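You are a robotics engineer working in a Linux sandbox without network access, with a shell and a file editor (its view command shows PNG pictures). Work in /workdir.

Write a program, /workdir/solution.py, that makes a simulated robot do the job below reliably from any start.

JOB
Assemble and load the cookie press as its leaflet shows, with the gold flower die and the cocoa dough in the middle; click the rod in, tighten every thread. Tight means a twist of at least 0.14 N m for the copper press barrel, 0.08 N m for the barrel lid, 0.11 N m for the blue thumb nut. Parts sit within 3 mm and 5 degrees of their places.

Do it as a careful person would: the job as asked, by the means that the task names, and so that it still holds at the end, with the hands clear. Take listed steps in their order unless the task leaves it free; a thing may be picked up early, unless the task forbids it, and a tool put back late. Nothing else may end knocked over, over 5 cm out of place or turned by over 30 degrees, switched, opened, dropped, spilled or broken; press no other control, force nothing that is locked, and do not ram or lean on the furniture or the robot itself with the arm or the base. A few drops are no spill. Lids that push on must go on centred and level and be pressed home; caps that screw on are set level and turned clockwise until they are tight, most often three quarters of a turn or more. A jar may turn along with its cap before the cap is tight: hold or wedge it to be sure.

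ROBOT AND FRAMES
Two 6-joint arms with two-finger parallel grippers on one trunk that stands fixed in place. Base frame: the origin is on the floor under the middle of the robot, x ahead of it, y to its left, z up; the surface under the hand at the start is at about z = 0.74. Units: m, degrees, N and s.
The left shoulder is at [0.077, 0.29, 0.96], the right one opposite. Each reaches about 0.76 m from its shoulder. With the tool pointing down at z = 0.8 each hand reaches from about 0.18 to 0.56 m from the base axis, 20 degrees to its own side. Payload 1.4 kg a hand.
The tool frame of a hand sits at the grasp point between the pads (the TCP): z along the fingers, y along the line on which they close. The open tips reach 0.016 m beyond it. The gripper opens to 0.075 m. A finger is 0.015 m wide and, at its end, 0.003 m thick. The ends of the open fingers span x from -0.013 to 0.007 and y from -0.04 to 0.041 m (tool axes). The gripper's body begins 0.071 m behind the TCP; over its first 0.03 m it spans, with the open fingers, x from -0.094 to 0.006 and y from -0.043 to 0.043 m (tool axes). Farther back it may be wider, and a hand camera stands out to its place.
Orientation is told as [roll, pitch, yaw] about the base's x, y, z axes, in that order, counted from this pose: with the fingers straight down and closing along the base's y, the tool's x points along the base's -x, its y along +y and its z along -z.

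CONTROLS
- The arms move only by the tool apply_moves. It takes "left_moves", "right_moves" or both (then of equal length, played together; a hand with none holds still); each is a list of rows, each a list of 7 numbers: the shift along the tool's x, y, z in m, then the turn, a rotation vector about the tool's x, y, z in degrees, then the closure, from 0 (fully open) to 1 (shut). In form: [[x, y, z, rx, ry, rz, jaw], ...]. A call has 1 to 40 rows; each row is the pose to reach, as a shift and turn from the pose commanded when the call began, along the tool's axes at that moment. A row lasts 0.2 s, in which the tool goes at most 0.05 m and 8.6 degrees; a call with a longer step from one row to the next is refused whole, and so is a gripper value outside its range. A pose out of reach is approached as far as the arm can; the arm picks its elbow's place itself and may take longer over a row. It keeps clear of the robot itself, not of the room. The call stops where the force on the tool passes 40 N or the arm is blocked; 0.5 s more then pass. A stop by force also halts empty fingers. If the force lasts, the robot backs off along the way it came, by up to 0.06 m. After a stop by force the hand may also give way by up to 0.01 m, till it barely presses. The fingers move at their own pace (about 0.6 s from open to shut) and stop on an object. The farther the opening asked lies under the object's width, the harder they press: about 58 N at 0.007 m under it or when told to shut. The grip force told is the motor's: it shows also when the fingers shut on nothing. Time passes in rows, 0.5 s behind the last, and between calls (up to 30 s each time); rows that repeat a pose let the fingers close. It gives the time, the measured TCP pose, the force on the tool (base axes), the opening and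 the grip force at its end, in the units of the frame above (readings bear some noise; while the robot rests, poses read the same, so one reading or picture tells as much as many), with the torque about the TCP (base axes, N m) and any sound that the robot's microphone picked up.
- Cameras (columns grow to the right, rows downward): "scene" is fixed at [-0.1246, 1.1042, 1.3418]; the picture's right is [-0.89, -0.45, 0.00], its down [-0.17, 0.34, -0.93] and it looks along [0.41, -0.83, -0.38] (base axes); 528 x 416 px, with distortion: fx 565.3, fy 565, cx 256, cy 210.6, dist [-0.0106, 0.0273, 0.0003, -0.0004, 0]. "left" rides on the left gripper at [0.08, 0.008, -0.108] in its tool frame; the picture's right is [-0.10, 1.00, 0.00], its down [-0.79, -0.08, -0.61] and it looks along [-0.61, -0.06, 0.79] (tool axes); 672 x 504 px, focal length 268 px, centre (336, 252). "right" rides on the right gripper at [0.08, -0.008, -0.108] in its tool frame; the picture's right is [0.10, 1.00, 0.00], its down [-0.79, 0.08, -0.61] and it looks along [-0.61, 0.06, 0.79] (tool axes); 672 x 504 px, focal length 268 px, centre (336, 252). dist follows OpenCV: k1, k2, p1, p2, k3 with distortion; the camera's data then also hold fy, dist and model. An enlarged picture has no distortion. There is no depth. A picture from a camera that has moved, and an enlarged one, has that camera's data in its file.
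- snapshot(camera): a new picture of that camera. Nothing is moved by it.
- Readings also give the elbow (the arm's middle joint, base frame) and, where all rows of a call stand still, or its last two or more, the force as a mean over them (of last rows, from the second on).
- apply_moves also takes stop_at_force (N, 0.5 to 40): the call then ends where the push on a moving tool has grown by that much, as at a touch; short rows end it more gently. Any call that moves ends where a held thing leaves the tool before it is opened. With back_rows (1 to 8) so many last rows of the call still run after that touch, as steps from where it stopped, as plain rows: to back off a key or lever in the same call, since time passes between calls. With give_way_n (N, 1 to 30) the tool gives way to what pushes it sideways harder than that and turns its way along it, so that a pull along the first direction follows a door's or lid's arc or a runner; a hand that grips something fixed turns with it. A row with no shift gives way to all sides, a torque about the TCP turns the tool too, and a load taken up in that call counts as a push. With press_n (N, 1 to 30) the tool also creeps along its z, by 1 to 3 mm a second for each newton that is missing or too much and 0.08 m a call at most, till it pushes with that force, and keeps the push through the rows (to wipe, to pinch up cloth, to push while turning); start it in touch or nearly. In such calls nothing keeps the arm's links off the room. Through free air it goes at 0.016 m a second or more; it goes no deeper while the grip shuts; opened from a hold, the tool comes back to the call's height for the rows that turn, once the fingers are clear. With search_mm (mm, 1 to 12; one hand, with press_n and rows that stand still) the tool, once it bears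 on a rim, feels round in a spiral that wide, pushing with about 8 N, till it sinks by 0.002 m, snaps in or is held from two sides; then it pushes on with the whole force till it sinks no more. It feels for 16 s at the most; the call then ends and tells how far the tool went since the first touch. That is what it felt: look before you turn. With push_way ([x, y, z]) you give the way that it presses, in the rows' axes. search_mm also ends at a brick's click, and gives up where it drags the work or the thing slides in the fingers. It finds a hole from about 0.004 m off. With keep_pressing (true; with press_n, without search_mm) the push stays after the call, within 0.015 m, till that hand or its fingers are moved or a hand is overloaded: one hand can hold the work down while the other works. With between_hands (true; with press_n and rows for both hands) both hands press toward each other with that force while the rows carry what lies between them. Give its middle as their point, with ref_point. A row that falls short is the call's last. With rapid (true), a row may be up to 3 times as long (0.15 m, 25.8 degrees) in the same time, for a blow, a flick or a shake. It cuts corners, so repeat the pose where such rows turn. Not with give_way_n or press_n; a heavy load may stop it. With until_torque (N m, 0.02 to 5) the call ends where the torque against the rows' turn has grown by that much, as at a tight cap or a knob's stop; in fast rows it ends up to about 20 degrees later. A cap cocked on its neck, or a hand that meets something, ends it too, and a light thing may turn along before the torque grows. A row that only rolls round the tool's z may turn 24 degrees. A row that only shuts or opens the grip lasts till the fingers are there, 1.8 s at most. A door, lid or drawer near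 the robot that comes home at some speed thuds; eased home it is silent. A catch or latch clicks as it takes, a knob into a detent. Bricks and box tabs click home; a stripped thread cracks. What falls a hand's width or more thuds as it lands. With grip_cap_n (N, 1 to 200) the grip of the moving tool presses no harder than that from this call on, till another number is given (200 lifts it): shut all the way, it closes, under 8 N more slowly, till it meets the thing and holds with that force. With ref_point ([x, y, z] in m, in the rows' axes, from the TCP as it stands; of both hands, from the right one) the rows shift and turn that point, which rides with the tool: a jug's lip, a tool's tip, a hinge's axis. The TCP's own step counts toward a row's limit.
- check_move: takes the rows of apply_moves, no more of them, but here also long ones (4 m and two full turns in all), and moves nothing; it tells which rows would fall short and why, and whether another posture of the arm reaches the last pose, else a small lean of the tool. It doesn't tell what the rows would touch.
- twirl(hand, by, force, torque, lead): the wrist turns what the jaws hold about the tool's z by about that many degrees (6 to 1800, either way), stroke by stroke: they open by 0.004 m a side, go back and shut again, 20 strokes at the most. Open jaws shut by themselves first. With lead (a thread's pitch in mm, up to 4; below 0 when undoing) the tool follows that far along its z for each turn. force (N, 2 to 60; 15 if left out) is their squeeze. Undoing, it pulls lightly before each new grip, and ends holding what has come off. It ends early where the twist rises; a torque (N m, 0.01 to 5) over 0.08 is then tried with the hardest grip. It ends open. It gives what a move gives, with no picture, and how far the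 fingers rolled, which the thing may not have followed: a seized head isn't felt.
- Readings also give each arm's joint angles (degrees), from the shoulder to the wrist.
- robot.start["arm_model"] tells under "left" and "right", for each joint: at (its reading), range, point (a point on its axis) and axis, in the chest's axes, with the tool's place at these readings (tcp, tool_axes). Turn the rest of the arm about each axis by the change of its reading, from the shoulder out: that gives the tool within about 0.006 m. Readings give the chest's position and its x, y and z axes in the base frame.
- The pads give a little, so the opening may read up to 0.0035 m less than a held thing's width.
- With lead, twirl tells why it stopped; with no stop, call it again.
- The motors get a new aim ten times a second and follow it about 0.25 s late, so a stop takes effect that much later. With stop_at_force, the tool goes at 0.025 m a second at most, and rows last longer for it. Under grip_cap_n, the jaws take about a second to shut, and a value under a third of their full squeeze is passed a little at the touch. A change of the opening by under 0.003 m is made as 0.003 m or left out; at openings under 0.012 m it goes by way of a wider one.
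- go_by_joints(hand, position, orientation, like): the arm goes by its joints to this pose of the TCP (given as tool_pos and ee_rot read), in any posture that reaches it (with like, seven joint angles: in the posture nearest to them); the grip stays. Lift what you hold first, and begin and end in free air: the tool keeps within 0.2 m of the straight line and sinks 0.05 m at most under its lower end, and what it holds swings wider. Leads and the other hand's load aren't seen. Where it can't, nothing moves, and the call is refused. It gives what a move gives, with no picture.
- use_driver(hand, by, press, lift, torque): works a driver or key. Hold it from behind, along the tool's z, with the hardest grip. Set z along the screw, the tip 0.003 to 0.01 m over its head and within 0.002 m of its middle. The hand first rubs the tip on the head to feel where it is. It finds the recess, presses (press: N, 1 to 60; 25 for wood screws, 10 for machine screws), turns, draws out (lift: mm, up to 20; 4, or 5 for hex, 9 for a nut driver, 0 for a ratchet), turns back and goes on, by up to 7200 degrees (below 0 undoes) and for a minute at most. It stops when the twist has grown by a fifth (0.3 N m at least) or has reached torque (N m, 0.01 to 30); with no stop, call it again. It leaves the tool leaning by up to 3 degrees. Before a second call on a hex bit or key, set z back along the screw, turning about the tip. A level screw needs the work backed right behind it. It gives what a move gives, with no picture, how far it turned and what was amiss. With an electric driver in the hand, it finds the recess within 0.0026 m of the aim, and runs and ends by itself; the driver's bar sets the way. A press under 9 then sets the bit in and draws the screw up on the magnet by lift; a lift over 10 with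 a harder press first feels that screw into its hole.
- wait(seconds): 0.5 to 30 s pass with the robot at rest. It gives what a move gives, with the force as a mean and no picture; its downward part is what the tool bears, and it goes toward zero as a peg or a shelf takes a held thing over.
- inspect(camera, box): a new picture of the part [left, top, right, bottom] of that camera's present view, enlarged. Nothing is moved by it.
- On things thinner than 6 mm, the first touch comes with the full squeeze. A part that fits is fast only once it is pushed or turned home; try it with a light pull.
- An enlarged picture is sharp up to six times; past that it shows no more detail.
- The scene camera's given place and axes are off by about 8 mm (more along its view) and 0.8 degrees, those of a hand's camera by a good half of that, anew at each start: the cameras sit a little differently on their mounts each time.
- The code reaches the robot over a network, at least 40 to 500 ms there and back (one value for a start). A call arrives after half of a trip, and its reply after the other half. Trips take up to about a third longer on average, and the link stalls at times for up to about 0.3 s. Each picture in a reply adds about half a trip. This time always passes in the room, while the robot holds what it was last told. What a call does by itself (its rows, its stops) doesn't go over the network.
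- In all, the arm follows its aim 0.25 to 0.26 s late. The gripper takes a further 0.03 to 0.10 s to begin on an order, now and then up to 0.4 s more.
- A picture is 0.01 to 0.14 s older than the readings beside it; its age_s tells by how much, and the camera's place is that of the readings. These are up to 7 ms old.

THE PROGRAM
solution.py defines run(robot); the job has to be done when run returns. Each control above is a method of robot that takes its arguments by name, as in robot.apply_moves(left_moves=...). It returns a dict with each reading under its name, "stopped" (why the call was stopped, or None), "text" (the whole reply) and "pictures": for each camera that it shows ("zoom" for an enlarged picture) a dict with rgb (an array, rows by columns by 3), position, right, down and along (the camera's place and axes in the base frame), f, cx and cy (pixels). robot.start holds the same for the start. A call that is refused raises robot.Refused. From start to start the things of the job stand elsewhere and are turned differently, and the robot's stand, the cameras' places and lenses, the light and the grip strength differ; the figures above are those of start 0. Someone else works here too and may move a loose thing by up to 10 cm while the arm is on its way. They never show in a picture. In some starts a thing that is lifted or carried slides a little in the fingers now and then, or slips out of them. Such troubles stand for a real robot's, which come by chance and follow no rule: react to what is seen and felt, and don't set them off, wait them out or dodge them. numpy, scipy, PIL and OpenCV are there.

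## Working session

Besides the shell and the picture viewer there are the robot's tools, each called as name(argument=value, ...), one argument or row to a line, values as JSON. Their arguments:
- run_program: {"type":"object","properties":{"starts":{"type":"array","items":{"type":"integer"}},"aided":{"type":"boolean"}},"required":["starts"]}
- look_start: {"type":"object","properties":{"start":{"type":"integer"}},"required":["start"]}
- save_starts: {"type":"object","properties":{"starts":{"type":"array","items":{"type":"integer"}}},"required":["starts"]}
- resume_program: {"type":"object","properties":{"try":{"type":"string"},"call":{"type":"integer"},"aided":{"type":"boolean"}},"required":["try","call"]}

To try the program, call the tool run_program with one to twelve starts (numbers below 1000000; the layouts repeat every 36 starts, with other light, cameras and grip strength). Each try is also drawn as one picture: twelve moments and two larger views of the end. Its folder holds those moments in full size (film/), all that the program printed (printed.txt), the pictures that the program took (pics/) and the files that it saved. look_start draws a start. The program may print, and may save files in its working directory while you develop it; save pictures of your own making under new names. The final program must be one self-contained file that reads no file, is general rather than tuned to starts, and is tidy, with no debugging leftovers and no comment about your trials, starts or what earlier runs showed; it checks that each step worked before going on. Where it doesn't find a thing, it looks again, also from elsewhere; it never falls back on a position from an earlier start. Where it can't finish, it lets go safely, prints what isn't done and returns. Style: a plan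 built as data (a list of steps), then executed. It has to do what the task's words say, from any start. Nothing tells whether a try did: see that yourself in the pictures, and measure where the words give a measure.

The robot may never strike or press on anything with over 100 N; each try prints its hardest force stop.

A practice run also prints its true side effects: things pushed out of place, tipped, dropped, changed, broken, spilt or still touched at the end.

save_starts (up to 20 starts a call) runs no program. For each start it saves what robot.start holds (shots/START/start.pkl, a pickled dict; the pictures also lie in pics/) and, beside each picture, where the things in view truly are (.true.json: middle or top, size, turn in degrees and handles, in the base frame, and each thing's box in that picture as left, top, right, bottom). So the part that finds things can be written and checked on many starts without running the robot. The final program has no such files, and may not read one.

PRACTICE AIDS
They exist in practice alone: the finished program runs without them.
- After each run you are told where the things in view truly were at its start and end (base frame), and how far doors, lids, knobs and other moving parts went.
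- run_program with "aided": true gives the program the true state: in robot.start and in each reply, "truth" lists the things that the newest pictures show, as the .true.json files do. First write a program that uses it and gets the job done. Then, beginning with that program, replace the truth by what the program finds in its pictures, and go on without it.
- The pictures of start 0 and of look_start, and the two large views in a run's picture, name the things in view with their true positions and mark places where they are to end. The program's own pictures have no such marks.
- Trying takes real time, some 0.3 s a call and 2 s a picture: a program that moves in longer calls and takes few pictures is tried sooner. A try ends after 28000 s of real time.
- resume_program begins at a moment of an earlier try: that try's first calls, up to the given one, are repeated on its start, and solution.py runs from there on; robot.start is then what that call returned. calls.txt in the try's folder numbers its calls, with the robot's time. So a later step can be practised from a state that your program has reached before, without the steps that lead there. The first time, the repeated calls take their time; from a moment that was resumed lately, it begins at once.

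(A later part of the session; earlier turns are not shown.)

```bash
cd /workdir && cat src/edges.py src/shapes.py src/parts.py
```

```text
class Picture:
    """One picture with its pinhole data. Points are given in the camera's frame."""

    def __init__(self, data):
        self.rgb = np.asarray(data["rgb"])[..., :3]
        self.f, self.centre = data["f"], np.array([data["cx"], data["cy"]]) - 0.5
        self.size = np.array(self.rgb.shape[1::-1])
        self.zoom = self.f / 267.6
        self.smooth = cv2.GaussianBlur(self.rgb.astype(np.float32), (0, 0), 0.8)
        self.blocked = np.zeros(self.rgb.shape[:2], bool)
        gx, gy = (cv2.Sobel(self.smooth, cv2.CV_32F, dx, 1 - dx) / 8 for dx in (1, 0))
        xx, yy, xy = (np.einsum("ijk,ijk->ij", a, b) for a, b in ((gx, gx), (gy, gy), (gx, gy)))
        self.grain = max(math.sqrt(np.median(xx + yy)), 0.9)
        self.edge_ways = np.dstack([xx - yy, 2 * xy]) / (xx + yy + (3 * self.grain + 1.5) ** 2)[..., None]

    def project(self, points):
        return self.f * points[..., :2] / np.maximum(points[..., 2:], 1e-3) + self.centre

    def rays(self, pixels):
        flat = (np.asarray(pixels, float) - self.centre) / self.f
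        return np.concatenate([flat, np.ones(flat.shape[:-1] + (1,))], -1)

    def shows(self, pixels, margin=3):
        inside = np.all((pixels >= margin) & (pixels < self.size - margin - 1), -1)
        at = np.clip(np.rint(pixels), 0, self.size - 1).astype(int)
        return inside & ~self.blocked[at[..., 1], at[..., 0]]

    def sample(self, image, pixels):
        pixels = pixels.astype(np.float32)
        return cv2.remap(image, pixels[..., 0], pixels[..., 1], cv2.INTER_LINEAR, borderMode=cv2.BORDER_REPLICATE)

    def contrast(self, pixels, normals, reach):
        """Strength of the colour change along each normal, in half-pixel steps out to +-reach."""
        steps = np.arange(-2 * reach - 2, 2 * reach + 3) / 2
        colour = self.sample(self.smooth, pixels[:, None] + steps[None, :, None] * normals[:, None])
        return steps[2:-2], np.linalg.norm(colour[:, 4:] - colour[:, :-4], axis=-1) / 2


class Turned:
    """A solid of revolution about z. The section runs anticlockwise in (r, z), in mm.

    rings and walls name the corners and the sides of the section that show as edges."""

    def __init__(self, section, rings, walls):
        self.section = np.array(section, float) / 1000
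        self.rings, self.walls = rings, walls
        self.radius, self.height = self.section.max(0)
        hull = spatial.ConvexHull(np.vstack([self.section, self.section * [-1, 1]]))
        self.faces = hull.equations[hull.equations[:, 0] > -1e-9]
        self.corners = np.array([(r * math.cos(a), r * math.sin(a), z) for r, z in hull.points[hull.vertices] if r > 0
                                 for a in np.arange(10) * math.pi / 5])

    def distance(self, points):
        flat = np.stack([np.hypot(points[..., 0], points[..., 1]), points[..., 2]], -1)
        return (flat @ self.faces[:, :2].T + self.faces[:, 2]).max(-1)

    def outline(self, eye, spacing):
        points, tangents, groups = [], [], []
        for i in self.rings:
            r, z = self.section[i]
            count = max(16, int(2 * math.pi * r / spacing))
            a = np.arange(count) * 2 * math.pi / count
            points.append(np.stack([r * np.cos(a), r * np.sin(a), np.full(count, z)], 1))
            tangents.append(np.stack([-np.sin(a), np.cos(a), np.zeros(count)], 1))
            groups.append(np.full(count, i))
        for i in self.walls:
            (r0, z0), (r1, z1) = self.section[i], self.section[i + 1]
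            cosine = (r0 + (r1 - r0) / (z1 - z0) * (eye[2] - z0)) / max(np.hypot(eye[0], eye[1]), 1e-6)
            if abs(cosine) < 1:
                count = max(2, int(math.hypot(r1 - r0, z1 - z0) / spacing))
                for a in math.atan2(eye[1], eye[0]) + np.array([1, -1]) * math.acos(cosine):
                    p0, p1 = (np.array([r * math.cos(a), r * math.sin(a), z]) for r, z in ((r0, z0), (r1, z1)))
                    points.append(p0 + (np.arange(count)[:, None] + 0.5) / count * (p1 - p0))
                    tangents.append(np.tile(unit(p1 - p0), (count, 1)))
                    groups.append(np.full(count, 100 + i))
        return np.concatenate(points), np.concatenate(tangents), np.concatenate(groups)

    def hides(self, points, eye):
        """Which points the solid hides from the eye."""
        way = unit(eye - points)
        far = np.linalg.norm(eye - points, axis=1)
        a0 = np.sum(way[:, :2] ** 2, 1)
        b0 = np.sum(way[:, :2] * points[:, :2], 1)
        c0 = np.sum(points[:, :2] ** 2, 1)
        hidden = np.zeros(len(points), bool)
        with np.errstate(all="ignore"):
            for (r0, z0), (r1, z1) in zip(self.section, np.roll(self.section, -1, 0)):
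                if abs(z1 - z0) < 1e-6:
                    t = (z0 - points[:, 2]) / way[:, 2]
                    r = np.sqrt(a0 * t * t + 2 * b0 * t + c0)
                    hidden |= (t > 6e-4) & (t < far) & (r > min(r0, r1)) & (r < max(r0, r1))
                    continue
                slope = (r1 - r0) / (z1 - z0)
                r, dr = r0 + slope * (points[:, 2] - z0), slope * way[:, 2]
                a, b, c = a0 - dr * dr, b0 - r * dr, c0 - r * r
                root = np.sqrt(b * b - a * c)
                for t in ((-b - root) / a, (-b + root) / a):
                    z = points[:, 2] + t * way[:, 2]
                    hidden |= (t > 6e-4) & (t < far) & (z > min(z0, z1)) & (z < max(z0, z1))
        return hidden


class Block:
    """The convex hull of some corners, with the straight lines on it that show as edges, in mm."""

    def __init__(self, corners, lines=()):
        self.corners = np.array(corners, float) / 1000
        self.faces = np.unique(spatial.ConvexHull(self.corners).equations.round(9), axis=0)
        self.lines = np.array(lines, float).reshape(-1, 2, 3) / 1000
        self.radius = np.linalg.norm(self.corners[:, :2], axis=1).max()
        self.height = self.corners[:, 2].max()

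    def distance(self, points):
        return (points @ self.faces[:, :3].T + self.faces[:, 3]).max(-1)

    def outline(self, eye, spacing):
        points, tangents = [np.zeros((0, 3))], [np.zeros((0, 3))]
        for a, b in self.lines:
            count = max(1, int(np.linalg.norm(b - a) / spacing))
            points.append(a + (np.arange(count)[:, None] + 0.5) / count * (b - a))
            tangents.append(np.tile(unit(b - a), (count, 1)))
        points = np.concatenate(points)
        return points, np.concatenate(tangents), np.zeros(len(points), int)

    def hides(self, points, eye):
        with np.errstate(all="ignore"):
            rate = unit(eye - points) @ self.faces[:, :3].T
            t = -(points @ self.faces[:, :3].T + self.faces[:, 3]) / rate
        enter = np.where(rate < 0, t, 0).max(1)
        leave = np.where(rate > 0, t, np.inf).min(1)
        return (leave > np.maximum(enter, 0) + 6e-4) & (enter < np.linalg.norm(eye - points, axis=1))


def prism(plan, bottom, top, marks=(), uprights=False):
    """An upright block over a convex plan; marks are further outlines on its top."""
    loops = [np.c_[loop, np.full(len(loop), z)] for loop, z in [(plan, bottom), (plan, top)] + [(m, top) for m in marks]]
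    lines = [pair for loop in loops for pair in zip(loop, np.roll(loop, -1, 0))]
    return Block(np.vstack(loops[:2]), lines + (list(zip(loops[0], loops[1])) if uprights else []))


def visible_edges(picture, solids, covers=(), spacing=5.0):
    """Edge points of (shape, pose) pairs that the picture shows: (owner, point, tangent, group)."""
    found = []
    for k, (shape, T) in enumerate(solids):
        points, tangents, groups = shape.outline(inv(T)[:3, 3], spacing * max(T[2, 3], 0.03) / picture.f)
        seen = apply(T, points)
        keep = np.flatnonzero(picture.shows(picture.project(seen)) & (seen[:, 2] > 0.02))
        for other, place in list(solids) + list(covers):
            back = inv(place)
            keep = keep[~other.hides(apply(back, seen[keep]), back[:3, 3])]
        found.append((np.full(len(keep), k), points[keep], tangents[keep], groups[keep]))
    return [np.concatenate(column) for column in zip(*found)]


def edge_pixels(picture, poses, owner, points, tangents):
    """Where edge points fall in the picture, and their normals there."""
    T = np.asarray(poses)[owner]
    seen = np.einsum("nij,nj->ni", T[:, :3, :3], points) + T[:, :3, 3]
    pixels = picture.project(seen)
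    along = picture.project(seen + 1e-4 * np.einsum("nij,nj->ni", T[:, :3, :3], tangents)) - pixels
    return pixels, unit(np.stack([along[:, 1], -along[:, 0] + 1e-12], 1))


def nearest_edges(picture, pixels, normals, reach):
    """Offset of the likeliest edge along each normal, and how sure it is (0 to 1)."""
    steps, strength = picture.contrast(pixels, normals, reach + 1)
    left, middle, right = strength[:, :-2], strength[:, 1:-1], strength[:, 2:]
    peak = (middle >= left) & (middle > right)
    merit = np.where(peak, middle / (middle + 12) * np.exp(-0.5 * (steps[1:-1] / (0.7 * reach)) ** 2), 0)
    best = merit.argmax(1)
    rows = np.arange(len(best))
    l, m, r = left[rows, best], middle[rows, best], right[rows, best]
    offset = steps[1:-1][best] + 0.25 * (l - r) / np.minimum(l - 2 * m + r, -1e-6)
    sure = np.clip((m - 1.6 * picture.grain) / (2 * picture.grain + 3), 0, 1) * (merit[rows, best] > 0)
    offset = np.where(sure > 0, offset, 0)
    return offset, sure * picture.shows(pixels + offset[:, None] * normals)


class Fit:
    """A pose found in a picture. support is the share of the expected edges that are there."""

    def __init__(self, T, support, seen, doubt):
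        self.T, self.support, self.seen, self.doubt = T, support, seen, doubt
        self.merit = support - 0.006 * doubt


def likely_shifts(picture, solids, covers, frame, spread, count):
    """Shifts (in the frame's axes) at which the outline of the solids matches the picture best."""
    poses = [T for _, T in solids]
    owner, points, tangents, _ = visible_edges(picture, solids, covers, 3.0)
    if len(owner) < 12:
        return []
    few = np.linspace(0, len(owner) - 1, min(len(owner), 140)).astype(int)
    owner, points, tangents = owner[few], points[few], tangents[few]
    pixels, normals = edge_pixels(picture, poses, owner, points, tangents)
    ways = np.stack([normals[:, 0] ** 2 - normals[:, 1] ** 2, 2 * normals[:, 0] * normals[:, 1]], 1)
    seen = np.einsum("nij,nj->ni", np.array(poses)[owner, :3, :3], points) + np.array(poses)[owner, :3, 3]
    motion = np.stack([picture.project(seen + 1e-4 * axis * s) - pixels for axis, s in zip(frame[:3, :3].T, spread)], -1) / 1e-4
    rates, axes = np.linalg.eigh(np.einsum("nik,nil->kl", motion, motion) / len(motion))
    rates = np.sqrt(np.maximum(rates, 1e-9))
    step = max(1.5, 3 * rates.max() / 16)
    grid = [np.linspace(-3, 3, 2 * n + 1) if n else np.zeros(1) for n in np.rint(3 * rates / step).astype(int)]
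    tries = np.stack(np.meshgrid(*grid, indexing="ij"), -1).reshape(-1, 3)
    tries = tries[np.sum(tries ** 2, 1) <= 9.5]
    shifts = tries @ axes.T * spread
    field = cv2.GaussianBlur(picture.edge_ways, (0, 0), 0.55 * step) * max(1.0, step / 3)
    at = picture.project(seen + (shifts @ frame[:3, :3].T)[:, None])
    score = np.einsum("tnk,nk->t", picture.sample(field, at), ways) / len(ways) - 0.005 * np.sum(tries ** 2, 1)
    best = []
    while len(best) < count and score.max() > -1:
        k = score.argmax()
        best.append((shifts[k], step))
        score[np.linalg.norm((tries - tries[k]) * rates, axis=1) < 2.5 * step] = -2
    return best


def locate(picture, body, guess, frame, spread, covers=(), count=3):
    """Fit a rigid body, a list of (shape, pose), to the picture's edges.

    guess is its likely pose; spread gives how far it may be off along and about the axes of frame."""
    spread = np.asarray(spread, float)

    def placed(x):
        T = frame @ pose(x[:3], rot(x[3:])) @ inv(frame) @ guess
        return T, [(shape, T @ at) for shape, at in body]

    fits = []
    for shift, step in likely_shifts(picture, placed(np.zeros(6))[1], covers, frame, spread[:3], count):
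        x = np.r_[shift, np.zeros(3)]
        reaches = [int(r) for r in np.rint(np.geomspace(max(2 * step, 2 + picture.zoom), 2, 7))] + [2, 2]
        for k, reach in enumerate(reaches):
            T, solids = placed(x)
            poses = [at for _, at in solids]
            if k in (0, 4):
                owner, points, tangents, _ = visible_edges(picture, solids, covers, 3.0)
            if len(owner) < 12:
                break
            pixels, normals = edge_pixels(picture, poses, owner, points, tangents)
            offset, sure = nearest_edges(picture, pixels, normals, reach)
            weight = sure / (1 + (offset / (0.3 * reach)) ** 2)
            seen = np.einsum("nij,nj->ni", np.array(poses)[owner, :3, :3], points) + np.array(poses)[owner, :3, 3]
            pull = np.c_[normals, -np.sum(normals * seen[:, :2], 1) / seen[:, 2]] * picture.f / seen[:, 2:]
            J = np.hstack([pull @ frame[:3, :3], np.cross(seen - apply(frame, x[:3]), pull) @ frame[:3, :3]])
            noise = (0.2 * reach) ** 2 + (6e-5 * picture.f / seen[:, 2].mean()) ** 2
            weight = weight / noise * min(0.5, 60 / len(weight))
            H = J.T @ (weight[:, None] * J) + np.diag(spread ** -2)
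            x = x + np.linalg.solve(H, J.T @ (weight * offset) - x / spread ** 2)
        else:
            near = 0.7 + 0.15 * picture.zoom
            support = np.mean(sure * np.exp(-0.5 * (offset / near) ** 2))
            fits.append(Fit(placed(x)[0], support, 3.0 * len(owner) * seen[:, 2].mean() / picture.f, np.sum((x / spread) ** 2)))
    return max(fits, key=lambda fit: fit.merit, default=None)


def rounded(length, width, radius):
    a = np.radians([0, 30, 60, 90])
    corner = np.array([length, width]) / 2 - radius + radius * np.stack([np.cos(a), np.sin(a)], 1)
    half = np.vstack([corner, corner[::-1] * [-1, 1]])
    return np.vstack([half, -half])


def rectangle(length, width):
    return np.array([(1, 1), (-1, 1), (-1, -1), (1, -1)]) * [length / 2, width / 2]


FOOT = Turned([(39, 0), (40, 0), (40, 3), (28.5, 15.6), (28.5, 32), (27.5, 33), (25.7, 33), (24.5, 31.5), (24.5, 17),
               (20, 17), (20, 13), (25, 13)], [1, 2, 5, 6, 9, 10], [2, 3])
DIE = Turned([(0, 0), (22.5, 0), (23.5, 1), (23.5, 6.8), (20.3, 6.8), (20.3, 1.9), (0, 1.9)], [2, 3, 4, 5], [2])
BARREL = Turned([(22, 0), (23.2, 0), (23.7, 0.9), (23.7, 9), (24, 9.2), (24, 97.5), (26.5, 100), (24, 101), (24, 111.3),
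                 (23.3, 112), (22, 112)], [0, 2, 6, 7, 9, 10], [4, 7])
DOUGH = Turned([(0, 0), (18, 0), (19.5, 1.6), (19.5, 25.2), (18.3, 28.6), (10, 29.7), (0, 30)], [2, 3, 4], [2])
PISTON = Turned([(0, 0), (19.5, 0), (20.5, 1.4), (20.5, 10), (19.5, 11), (9, 11), (9, 26), (6.35, 26), (5.3, 25), (5.3, 11),
                 (0, 11)], [2, 3, 4, 6, 7, 8], [2, 5])
SHAFT = Turned([(0, 0), (4, 0), (5, 1), (5, 72), (0, 72)], [2, 3], [2])
SQUARE = prism(rectangle(7.5, 7.5), 72, 84, uprights=True)
STUD = Turned([(0, 84), (3, 84), (3, 93), (2, 94), (0, 94)], [2, 3], [1])
LID = Turned([(25, 0), (28.2, 0), (28.2, 14), (26.9, 15.4), (10, 15.4), (10, 22.4), (6.5, 22.4), (5.6, 21.4), (5.6, 12),
              (25, 12)], [1, 3, 4, 5, 6, 7], [1, 4])
HANDLE = prism(rounded(88, 20, 8), 0, 12, [rectangle(9, 9)])
NUT = Turned([(0, 0), (12.7, 0), (12.7, 12.6), (11, 15.4), (6, 16.7), (0, 17)], [1, 2, 3], [1])
PLATE = Turned([(0, 0), (62, 0), (83, 8), (83, 11), (76, 11), (60, 3.7), (0, 3.7)], [3, 4], [])
ROD_HOLDER = prism(rectangle(56, 56), 0, 32, uprights=True)
DIE_HOLDER = prism(rectangle(60, 236), 0, 12, uprights=True)
SHELF = prism(rectangle(300, 920), 820, 895)


class Part:
    """How a part is taken: its width there, the height of the fingertips on it, the grip force, and its seat in the press."""

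    def __init__(self, shapes, width, tip, force, seat, mouth, lean=40):
        self.shapes, self.force, self.lean = shapes, force, lean
        self.width, self.tip, self.seat, self.mouth = (value / 1000 for value in (width, tip, seat, mouth))
        self.opening = min(self.width + 0.016, 0.075)


PARTS = {
    "foot": Part([FOOT], 57, 19, 25, 0, 0),
    "die": Part([DIE], 47, 2.5, 20, 17, 33, lean=20),
    "barrel": Part([BARREL], 48, 102.5, FULL_GRIP, 23.8, 33),
    "honey": Part([DOUGH], 39, 16, 3.5, 19, 136),
    "cocoa": Part([DOUGH], 39, 16, 3.5, 49, 136),
    "piston": Part([PISTON], 18, 15, 25, 109, 136, lean=20),
    "rod": Part([SHAFT, SQUARE, STUD], 10, 45, FULL_GRIP, 120, 135),
    "lid": Part([LID], 56.4, 6, 30, 124, 214),
    "handle": Part([HANDLE], 20, 2.5, 30, 192, 214),
    "nut": Part([NUT], 25.4, 5, 25, 204, 214),
}
STANDS = {"plate": [PLATE], "rod holder": [ROD_HOLDER], "die holder": [DIE_HOLDER], "other die": [DIE]}
```

```bash
cd /workdir && cat src/world.py src/hands.py
```

```text
class Thing:
    """Something on the table: a list of (shape, pose) pairs and the pose T of the whole."""

    def __init__(self, name, shapes, T=None):
        self.name, self.T = name, T
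        self.body = [(shape, np.eye(4)) for shape in shapes]
        self.grip = None

    def solids(self, T=None):
        T = self.T if T is None else T
        return [(shape, T @ at) for shape, at in self.body]

    def corners(self, T=None):
        return np.vstack([apply(at, shape.corners) for shape, at in self.solids(T)])

    def middle(self, T=None):
        corners = self.corners(T)
        return (corners.min(0) + corners.max(0)) / 2

    def distance(self, points):
        return np.min([shape.distance(apply(inv(at), points)) for shape, at in self.solids()], 0)


class World:
    """What the robot knows of the table, and moves that keep clear of it."""

    def __init__(self, robot):
        self.robot = robot
        self.left, self.right = self.arms = [Arm(robot, "left"), Arm(robot, "right")]
        self.things = []
        self.shelf = Thing("shelf", [SHELF], np.eye(4))

    def other(self, arm):
        return self.right if arm is self.left else self.left

    def standing(self):
        return [thing for thing in self.things if thing.T is not None and thing.grip is None]

    def clearance(self, arm, q, width=None, load=None, ignore=(), both=True):
        """Least distance of the arm, and of a load (thing, grip), from everything else, for each posture in q."""
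        centres, radii = arm.balls(q, width)
        room = np.minimum((centres[..., 2] - radii - TABLE + 0.006).min(-1),
                          (self.shelf.distance(centres[..., :-8, :]) - radii[:-8]).min(-1))
        load = load or (arm.held and (arm.held, arm.held.grip))
        if load:
            tool = arm.chain.forward(q)
            corners = load[0].corners(load[1])
            corners = np.einsum("...ij,nj->...ni", tool[..., :3, :3], corners) + tool[..., None, :3, 3]
            room = np.minimum(room, corners[..., 2].min(-1) - TABLE + 0.02)
            centres, radii = np.concatenate([centres, corners], -2), np.r_[radii, np.zeros(corners.shape[-2])]
        for thing in self.standing():
            if thing not in ignore and not (load and thing is load[0]):
                corners = thing.corners()
                near = np.all((centres > corners.min(0) - 0.08) & (centres < corners.max(0) + 0.08), -1)
                distance = np.full(near.shape, 0.08)
                distance[near] = thing.distance(centres[near])
                room = np.minimum(room, (distance - radii).min(-1))
        if both:
            theirs, sizes = self.other(arm).balls(self.other(arm).q)
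            large = radii > 0.003
            apart = np.linalg.norm(centres[..., large, None, :] - theirs[sizes > 0.003], axis=-1)
            room = np.minimum(room, (apart - radii[large, None] - sizes[sizes > 0.003]).min((-1, -2)) - 0.005)
        return room

    def travel(self, arm, goal, speed=0.035):
        """Go to a pose by the joints, rising over whatever is in the way."""
        end, room = arm.chain.solve(goal)
        if room < -0.02:
            raise Trouble(f"the {arm.side} arm cannot reach there")
        ends = self.clearance(arm, np.array([arm.q, end]))
        lifts = np.radians([(0, 0, 0, 0, 0, 0), (0, -8, 0, 4, 0, 0), (0, -8, -8, 12, 0, 0), (0, -18, 0, 6, 0, 0),
                            (0, -18, -14, 20, 0, 0), (0, -30, 0, 5, 0, 0), (0, -30, -20, 20, 0, 0), (0, -45, -10, 10, 0, 0)])
        low, high = arm.chain.low + 0.03, arm.chain.high - 0.03
        best = None
        for a, b in sorted(np.ndindex(len(lifts), len(lifts)), key=lambda ab: (max(ab), sum(ab))):
            via = [arm.q, np.clip(arm.q + lifts[a], low, high), np.clip(end + lifts[b], low, high), end]
            path = np.vstack([np.linspace(p, n, int(np.abs(n - p).max() / 0.035) + 2)[1:] for p, n in zip(via, via[1:])])
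            at = arm.chain.forward(path)[:, :3, 3]
            gone = np.cumsum(np.linalg.norm(np.diff(at, axis=0, prepend=[arm.tool[:3, 3]]), axis=1))
            wanted = np.minimum(np.minimum(ends[0] + 0.15 * gone, ends[1] + 0.15 * (gone[-1] - gone)) - 0.002, 0.022)
            lack = (wanted - self.clearance(arm, path)).max()
            if best is None or lack < best[0]:
                best = lack, path
            if lack <= 0:
                break
        if best[0] > 0.012:
            raise Trouble(f"the {arm.side} arm has no free way")
        if arm.adrift and ends[0] > 0.012:
            arm.regain_aim()
        arm.follow(best[1], speed)
        arm.expect_free()
        if arm.adrift and ends[1] > 0.012:
            arm.regain_aim()
            arm.follow([end], speed)

    def park(self, arm):
        goal = pose(arm.base + 0.25 * heading(25 * arm.sign) + 0.98 * UP, hand_axes(25 * arm.sign))
        if gap(arm.tool, goal)[0] > 0.03:
            self.travel(arm, goal)

    def covers(self, picture, thing):
        """Solids that may hide a part of the thing, in the camera's frame."""
        back = inv(picture.T)
        pixels = picture.project(apply(back, thing.corners(self.pose_of(thing))))
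        found = list(picture.fingers)
        for other in self.things:
            if other is not thing and other.T is not None:
                for shape, T in other.solids(back @ self.pose_of(other)):
                    theirs = picture.project(apply(T, shape.corners))
                    if np.all(theirs.max(0) > pixels.min(0) - 8) and np.all(theirs.min(0) < pixels.max(0) + 8):
                        found.append((shape, T))
        other = self.other(picture.arm)
        return found + [(shape, back @ T) for shape, T in other.finger_solids() + self.shelf.solids()]

    def pose_of(self, thing):
        for arm in self.arms:
            if arm.held is thing:
                thing.T = arm.tool @ thing.grip
        return thing.T

    def find(self, picture, thing, spread, axes=np.eye(3), guess=None, count=3):
        """Fit a thing near where it should be; spread is along and about the axes. The fit's T is in the base frame."""
        guess = self.pose_of(thing) if guess is None else guess
        back = inv(picture.T)
        fit = locate(picture, thing.body, back @ guess, back @ pose(thing.middle(guess), axes), spread,
                     self.covers(picture, thing), count)
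        if fit:
            fit.T = picture.T @ fit.T
        return fit

    def calibrate(self, sightings):
        """Joint offsets and the things' places from sightings: (picture, thing, its middle in the camera's frame)."""
        things = list({id(thing): thing for _, thing, _ in sightings}.values())
        which = np.array([things.index(thing) for _, thing, _ in sightings])
        side = np.array([self.arms.index(picture.arm) for picture, _, _ in sightings])
        readings = np.array([picture.reading for picture, _, _ in sightings])
        seen = np.array([point for _, _, point in sightings])
        middles = np.array([thing.middle() for thing in things])
        sizes = np.array([np.ptp(thing.corners(), axis=0).max() for thing in things])[which]
        far = np.linalg.norm(seen, axis=1)
        mounts = [arm.mount for arm in self.arms]

        def errors(x):
            places = middles + np.c_[x[18:].reshape(-1, 2), np.zeros(len(things))]
            miss = np.zeros(seen.shape)
            for k, arm in enumerate(self.arms):
                T = arm.chain.forward(readings[side == k] + x[9 * k:9 * k + 6]) @ pose(axes=rot(x[9 * k + 6:9 * k + 9])) @ mounts[k]
                miss[side == k] = np.einsum("nji,nj->ni", T[:, :3, :3], places[which[side == k]] - T[:, :3, 3]) - seen[side == k]
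            deep = np.sum(miss * seen, 1) / far
            across = (miss - deep[:, None] * seen / far[:, None]) / (0.0005 + 0.002 * far[:, None])
            return np.r_[across.ravel(), deep / (0.001 + 0.0015 * far ** 2 / sizes)], x[:18] / np.tile([0.035] * 6 + [0.004] * 3, 2)

        x = np.r_[self.left.offsets, np.zeros(3), self.right.offsets, np.zeros(3), np.zeros(2 * len(things))]
        for scale in (20, 5, 2, 1.5):
            weights = 1 / np.sqrt(1 + (errors(x)[0] / scale) ** 2)
            x = optimize.least_squares(lambda x: np.concatenate([e * w for e, w in zip(errors(x), (weights, 1))]), x,
                                       x_scale=0.01, max_nfev=8).x
        for k, arm in enumerate(self.arms):
            arm.offsets, arm.mount = x[9 * k:9 * k + 6], pose(axes=rot(x[9 * k + 6:9 * k + 9])) @ mounts[k]
        for thing, shift in zip(things, x[18:].reshape(-1, 2)):
            thing.T = shifted(thing.T, [*shift, 0])
        for picture, _, _ in sightings:
            picture.T = picture.arm.chain.forward(picture.reading + picture.arm.offsets) @ picture.arm.mount
        return np.median(np.abs(errors(x)[0]))


SURVEY = np.array([(1.0, 23, 80, 78, 90, 0), (0.7, 40, 63, 76, 100, -55), (-0.3, 46, 58, 76, 90, 55), (0.2, 45, 54, 72, 82, 0),
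                   (-0.8, 29, 74, 76, 90, -18), (-0.9, 45, 60, 80, 75, -95), (0.6, 34, 76, 80, 105, 93),
                   (-0.1, 20, 88, 84, 90, 0)])
ON_TABLE = np.array([0.004, 0.004, 0.0012, 0.004, 0.004, 0.004])
IN_HAND = np.array([0.002, 0.0006, 0.002, 0.012, 0.03, 0.01])
SLIPPED = np.array([0.008, 0.002, 0.008, 0.03, 0.15, 0.03])


def survey_postures(arm):
    middle, spread = (20, 35) if arm.sign > 0 else (42, 22)
    return np.radians(np.c_[middle + spread * SURVEY[:, 0], SURVEY[:, 1:]])


def upright_grasps(thing, part, yaws, leans):
    """Tool poses, in an upright part's frame, with the lowest corner of the fingers at the part's tip height."""
    grasps = []
    for lean in leans:
        for yaw in yaws:
            axes = hand_axes(yaw, -lean)
            pad = np.array([0.001 + 0.003 * math.sin(math.radians(lean)), 0, 0.012])
            lowest = (FINGER[:4] @ axes[2]).min() / 1000
            grasps.append(pose([*-(axes @ pad)[:2], part.tip - lowest], axes))
    return np.array(grasps)


def spun(T, degrees):
    """The pose turned about the upright through its origin by each of the angles."""
    return np.array([turned(T, UP * math.radians(angle), T[:3, 3]) for angle in degrees])


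class Hands:
    """Taking, carrying and setting down."""

    def __init__(self, world):
        self.world = world

    def awkwardness(self, arm, tools, rise, width, load=None, ignore=()):
        """A cost for each tool pose, and for the pose that much above it; infinite where either is out of the question."""
        both = np.stack([tools, tools + pose(rise * UP) - np.eye(4)])
        q, room = arm.chain.solve(both)
        cost = np.full(len(tools), np.inf)
        fit = np.flatnonzero(room.min(0) > 0.035)
        if len(fit):
            clear = self.world.clearance(arm, q[:, fit], width, load, ignore, both=False).min(0)
            lean = np.degrees(np.arccos(-tools[fit, 2, 2].clip(-1, 1)))
            camera = apply(inv(self.world.shelf.T), (both[1, fit] @ arm.mount)[:, :3, 3])
            cost[fit] = np.where(clear > 0.002, (lean / 20) ** 2 + 0.02 / (clear + 0.002) + 0.15 / room.min(0)[fit]
                                 + 0.3 * q[0, fit, 5] ** 2 + 0.7 * (q[0, fit, 4] - math.pi / 2) ** 2
                                 + 100 * np.maximum(0.18 - camera[:, 0], 0), np.inf)
        return cost

    def spot(self, arm, thing, spread=ON_TABLE):
        picture = arm.picture(self.frame(thing, 2.5 * spread[0]))
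        fit = self.world.find(picture, thing, spread)
        if fit is None or fit.support < 0.3:
            raise Trouble(f"the {thing.name} is not where it was")
        thing.T = fit.T

    def frame(self, thing, margin):
        corners = thing.corners(self.world.pose_of(thing))
        return corners + margin * unit(corners - corners.mean(0))

    def take(self, arm, thing, grasp, rise, force=None):
        part = PARTS[thing.name]
        arm.jaw = 1 - part.opening / 0.0751
        self.world.travel(arm, shifted(thing.T @ grasp, rise * UP))
        self.spot(arm, thing)
        arm.slide(thing.T @ grasp, within=0.0008, point=(0, 0, 0.012))
        arm.set_jaw(0, force or part.force)
        grip = inv(arm.tool) @ thing.T
        middle = apply(grip, apply(grasp, [0, 0, 0.012]))
        thing.grip, arm.held = shifted(grip, [0, -middle[1], 0]), thing
        if abs(arm.width + 0.0015 - part.width) > 0.004:
            raise Trouble(f"the fingers did not close on the {thing.name}")

    def feel(self, arm, picture):
        """Measure how the held part lies in the fingers."""
        thing = arm.held
        fit = self.world.find(picture, thing, IN_HAND, arm.tool[:3, :3])
        if fit is None or fit.support < 0.5:
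            fits = [fit, self.world.find(picture, thing, SLIPPED, arm.tool[:3, :3], count=8)]
            fit = max(filter(None, fits), key=lambda fit: fit.support, default=None)
        if fit is None or fit.support < 0.3:
            raise Trouble(f"the {thing.name} is not in the fingers")
        thing.grip = inv(arm.tool) @ fit.T

    def let_go(self, arm, rise, gap=0.012):
        thing = arm.held
        self.world.pose_of(thing)
        arm.set_jaw(PARTS[thing.name].width + gap)
        arm.held = thing.grip = None
        arm.slide(shifted(arm.tool, rise * UP), speed=0.012)

    def lower(self, arm, depth, push=0.004, step=0.006):
        """Go down by up to depth, in steps, until the hand lags by push. Gives the way left."""
        top = arm.tool
        for gone in np.linspace(0, depth, int(depth / step) + 2)[1:]:
            arm.follow(arm.line(shifted(top, -gone * UP)), 0.003, learn=False)
            if arm.stopped or apply(arm.tool, [0, 0, 0])[2] - (top[2, 3] - gone) > push:
                break
        return arm.tool[2, 3] - (top[2, 3] - depth)

    def centre(self, arm, press, height, within=0.0006):
        """Bring the held part, upright, over the press's axis with its bottom at a height, by looking at both."""
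        thing = arm.held
        for _ in range(7):
            picture = arm.picture(np.vstack([self.frame(thing, 0.004), self.frame(press, 0.006)]))
            self.feel(arm, picture)
            fit = self.world.find(picture, press, ON_TABLE * [0.6, 0.6, 1, 1, 1, 1])
            if fit is None or fit.support < 0.3:
                raise Trouble("the press is not where it was")
            press.T = fit.T
            now = self.world.pose_of(thing)
            goal = pose(apply(press.T, [0, 0, height]), rot(swing(now[:3, 2], UP)) @ now[:3, :3])
            miss = goal[:3, 3] - now[:3, 3]
            if np.linalg.norm(miss * [1, 1, 0.3]) < within and gap(goal, now)[1] < 1.0:
                return
            arm.slide(goal @ inv(thing.grip), within=within, point=thing.grip[:3, 3])
        raise Trouble(f"the {thing.name} could not be centred")


def lying_grasps(slants):
    """Tool poses across a lying barrel, whose x points down; a slant leans the fingers toward its plain end."""
    pad = spatial.ConvexHull(FINGER[:, [0, 2]] / 1000).equations
    collar = np.array([(x, 0, 0.099) for x in np.linspace(-0.011, 0.011, 5)])
    grasps = []
    for slant in np.radians(slants):
        along = np.array([math.cos(slant), 0, -math.sin(slant)])
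        for across in np.array([(0, -1, 0), (0, 1, 0)]):
            for height in (0.072, 0.064, 0.056, 0.048):
                grasp = pose([0, 0, height] - 0.001 * along, np.array([np.cross(across, along), across, along]).T)
                beside = (apply(inv(grasp), collar)[:, [0, 2]] @ pad[:, :2].T + pad[:, 2]).max(1).min()
                if beside > 0.004 and apply(inv(grasp), BARREL.corners)[:, 2].min() > -0.06:
                    grasps.append(grasp)
                    break
    return np.array(grasps)
```

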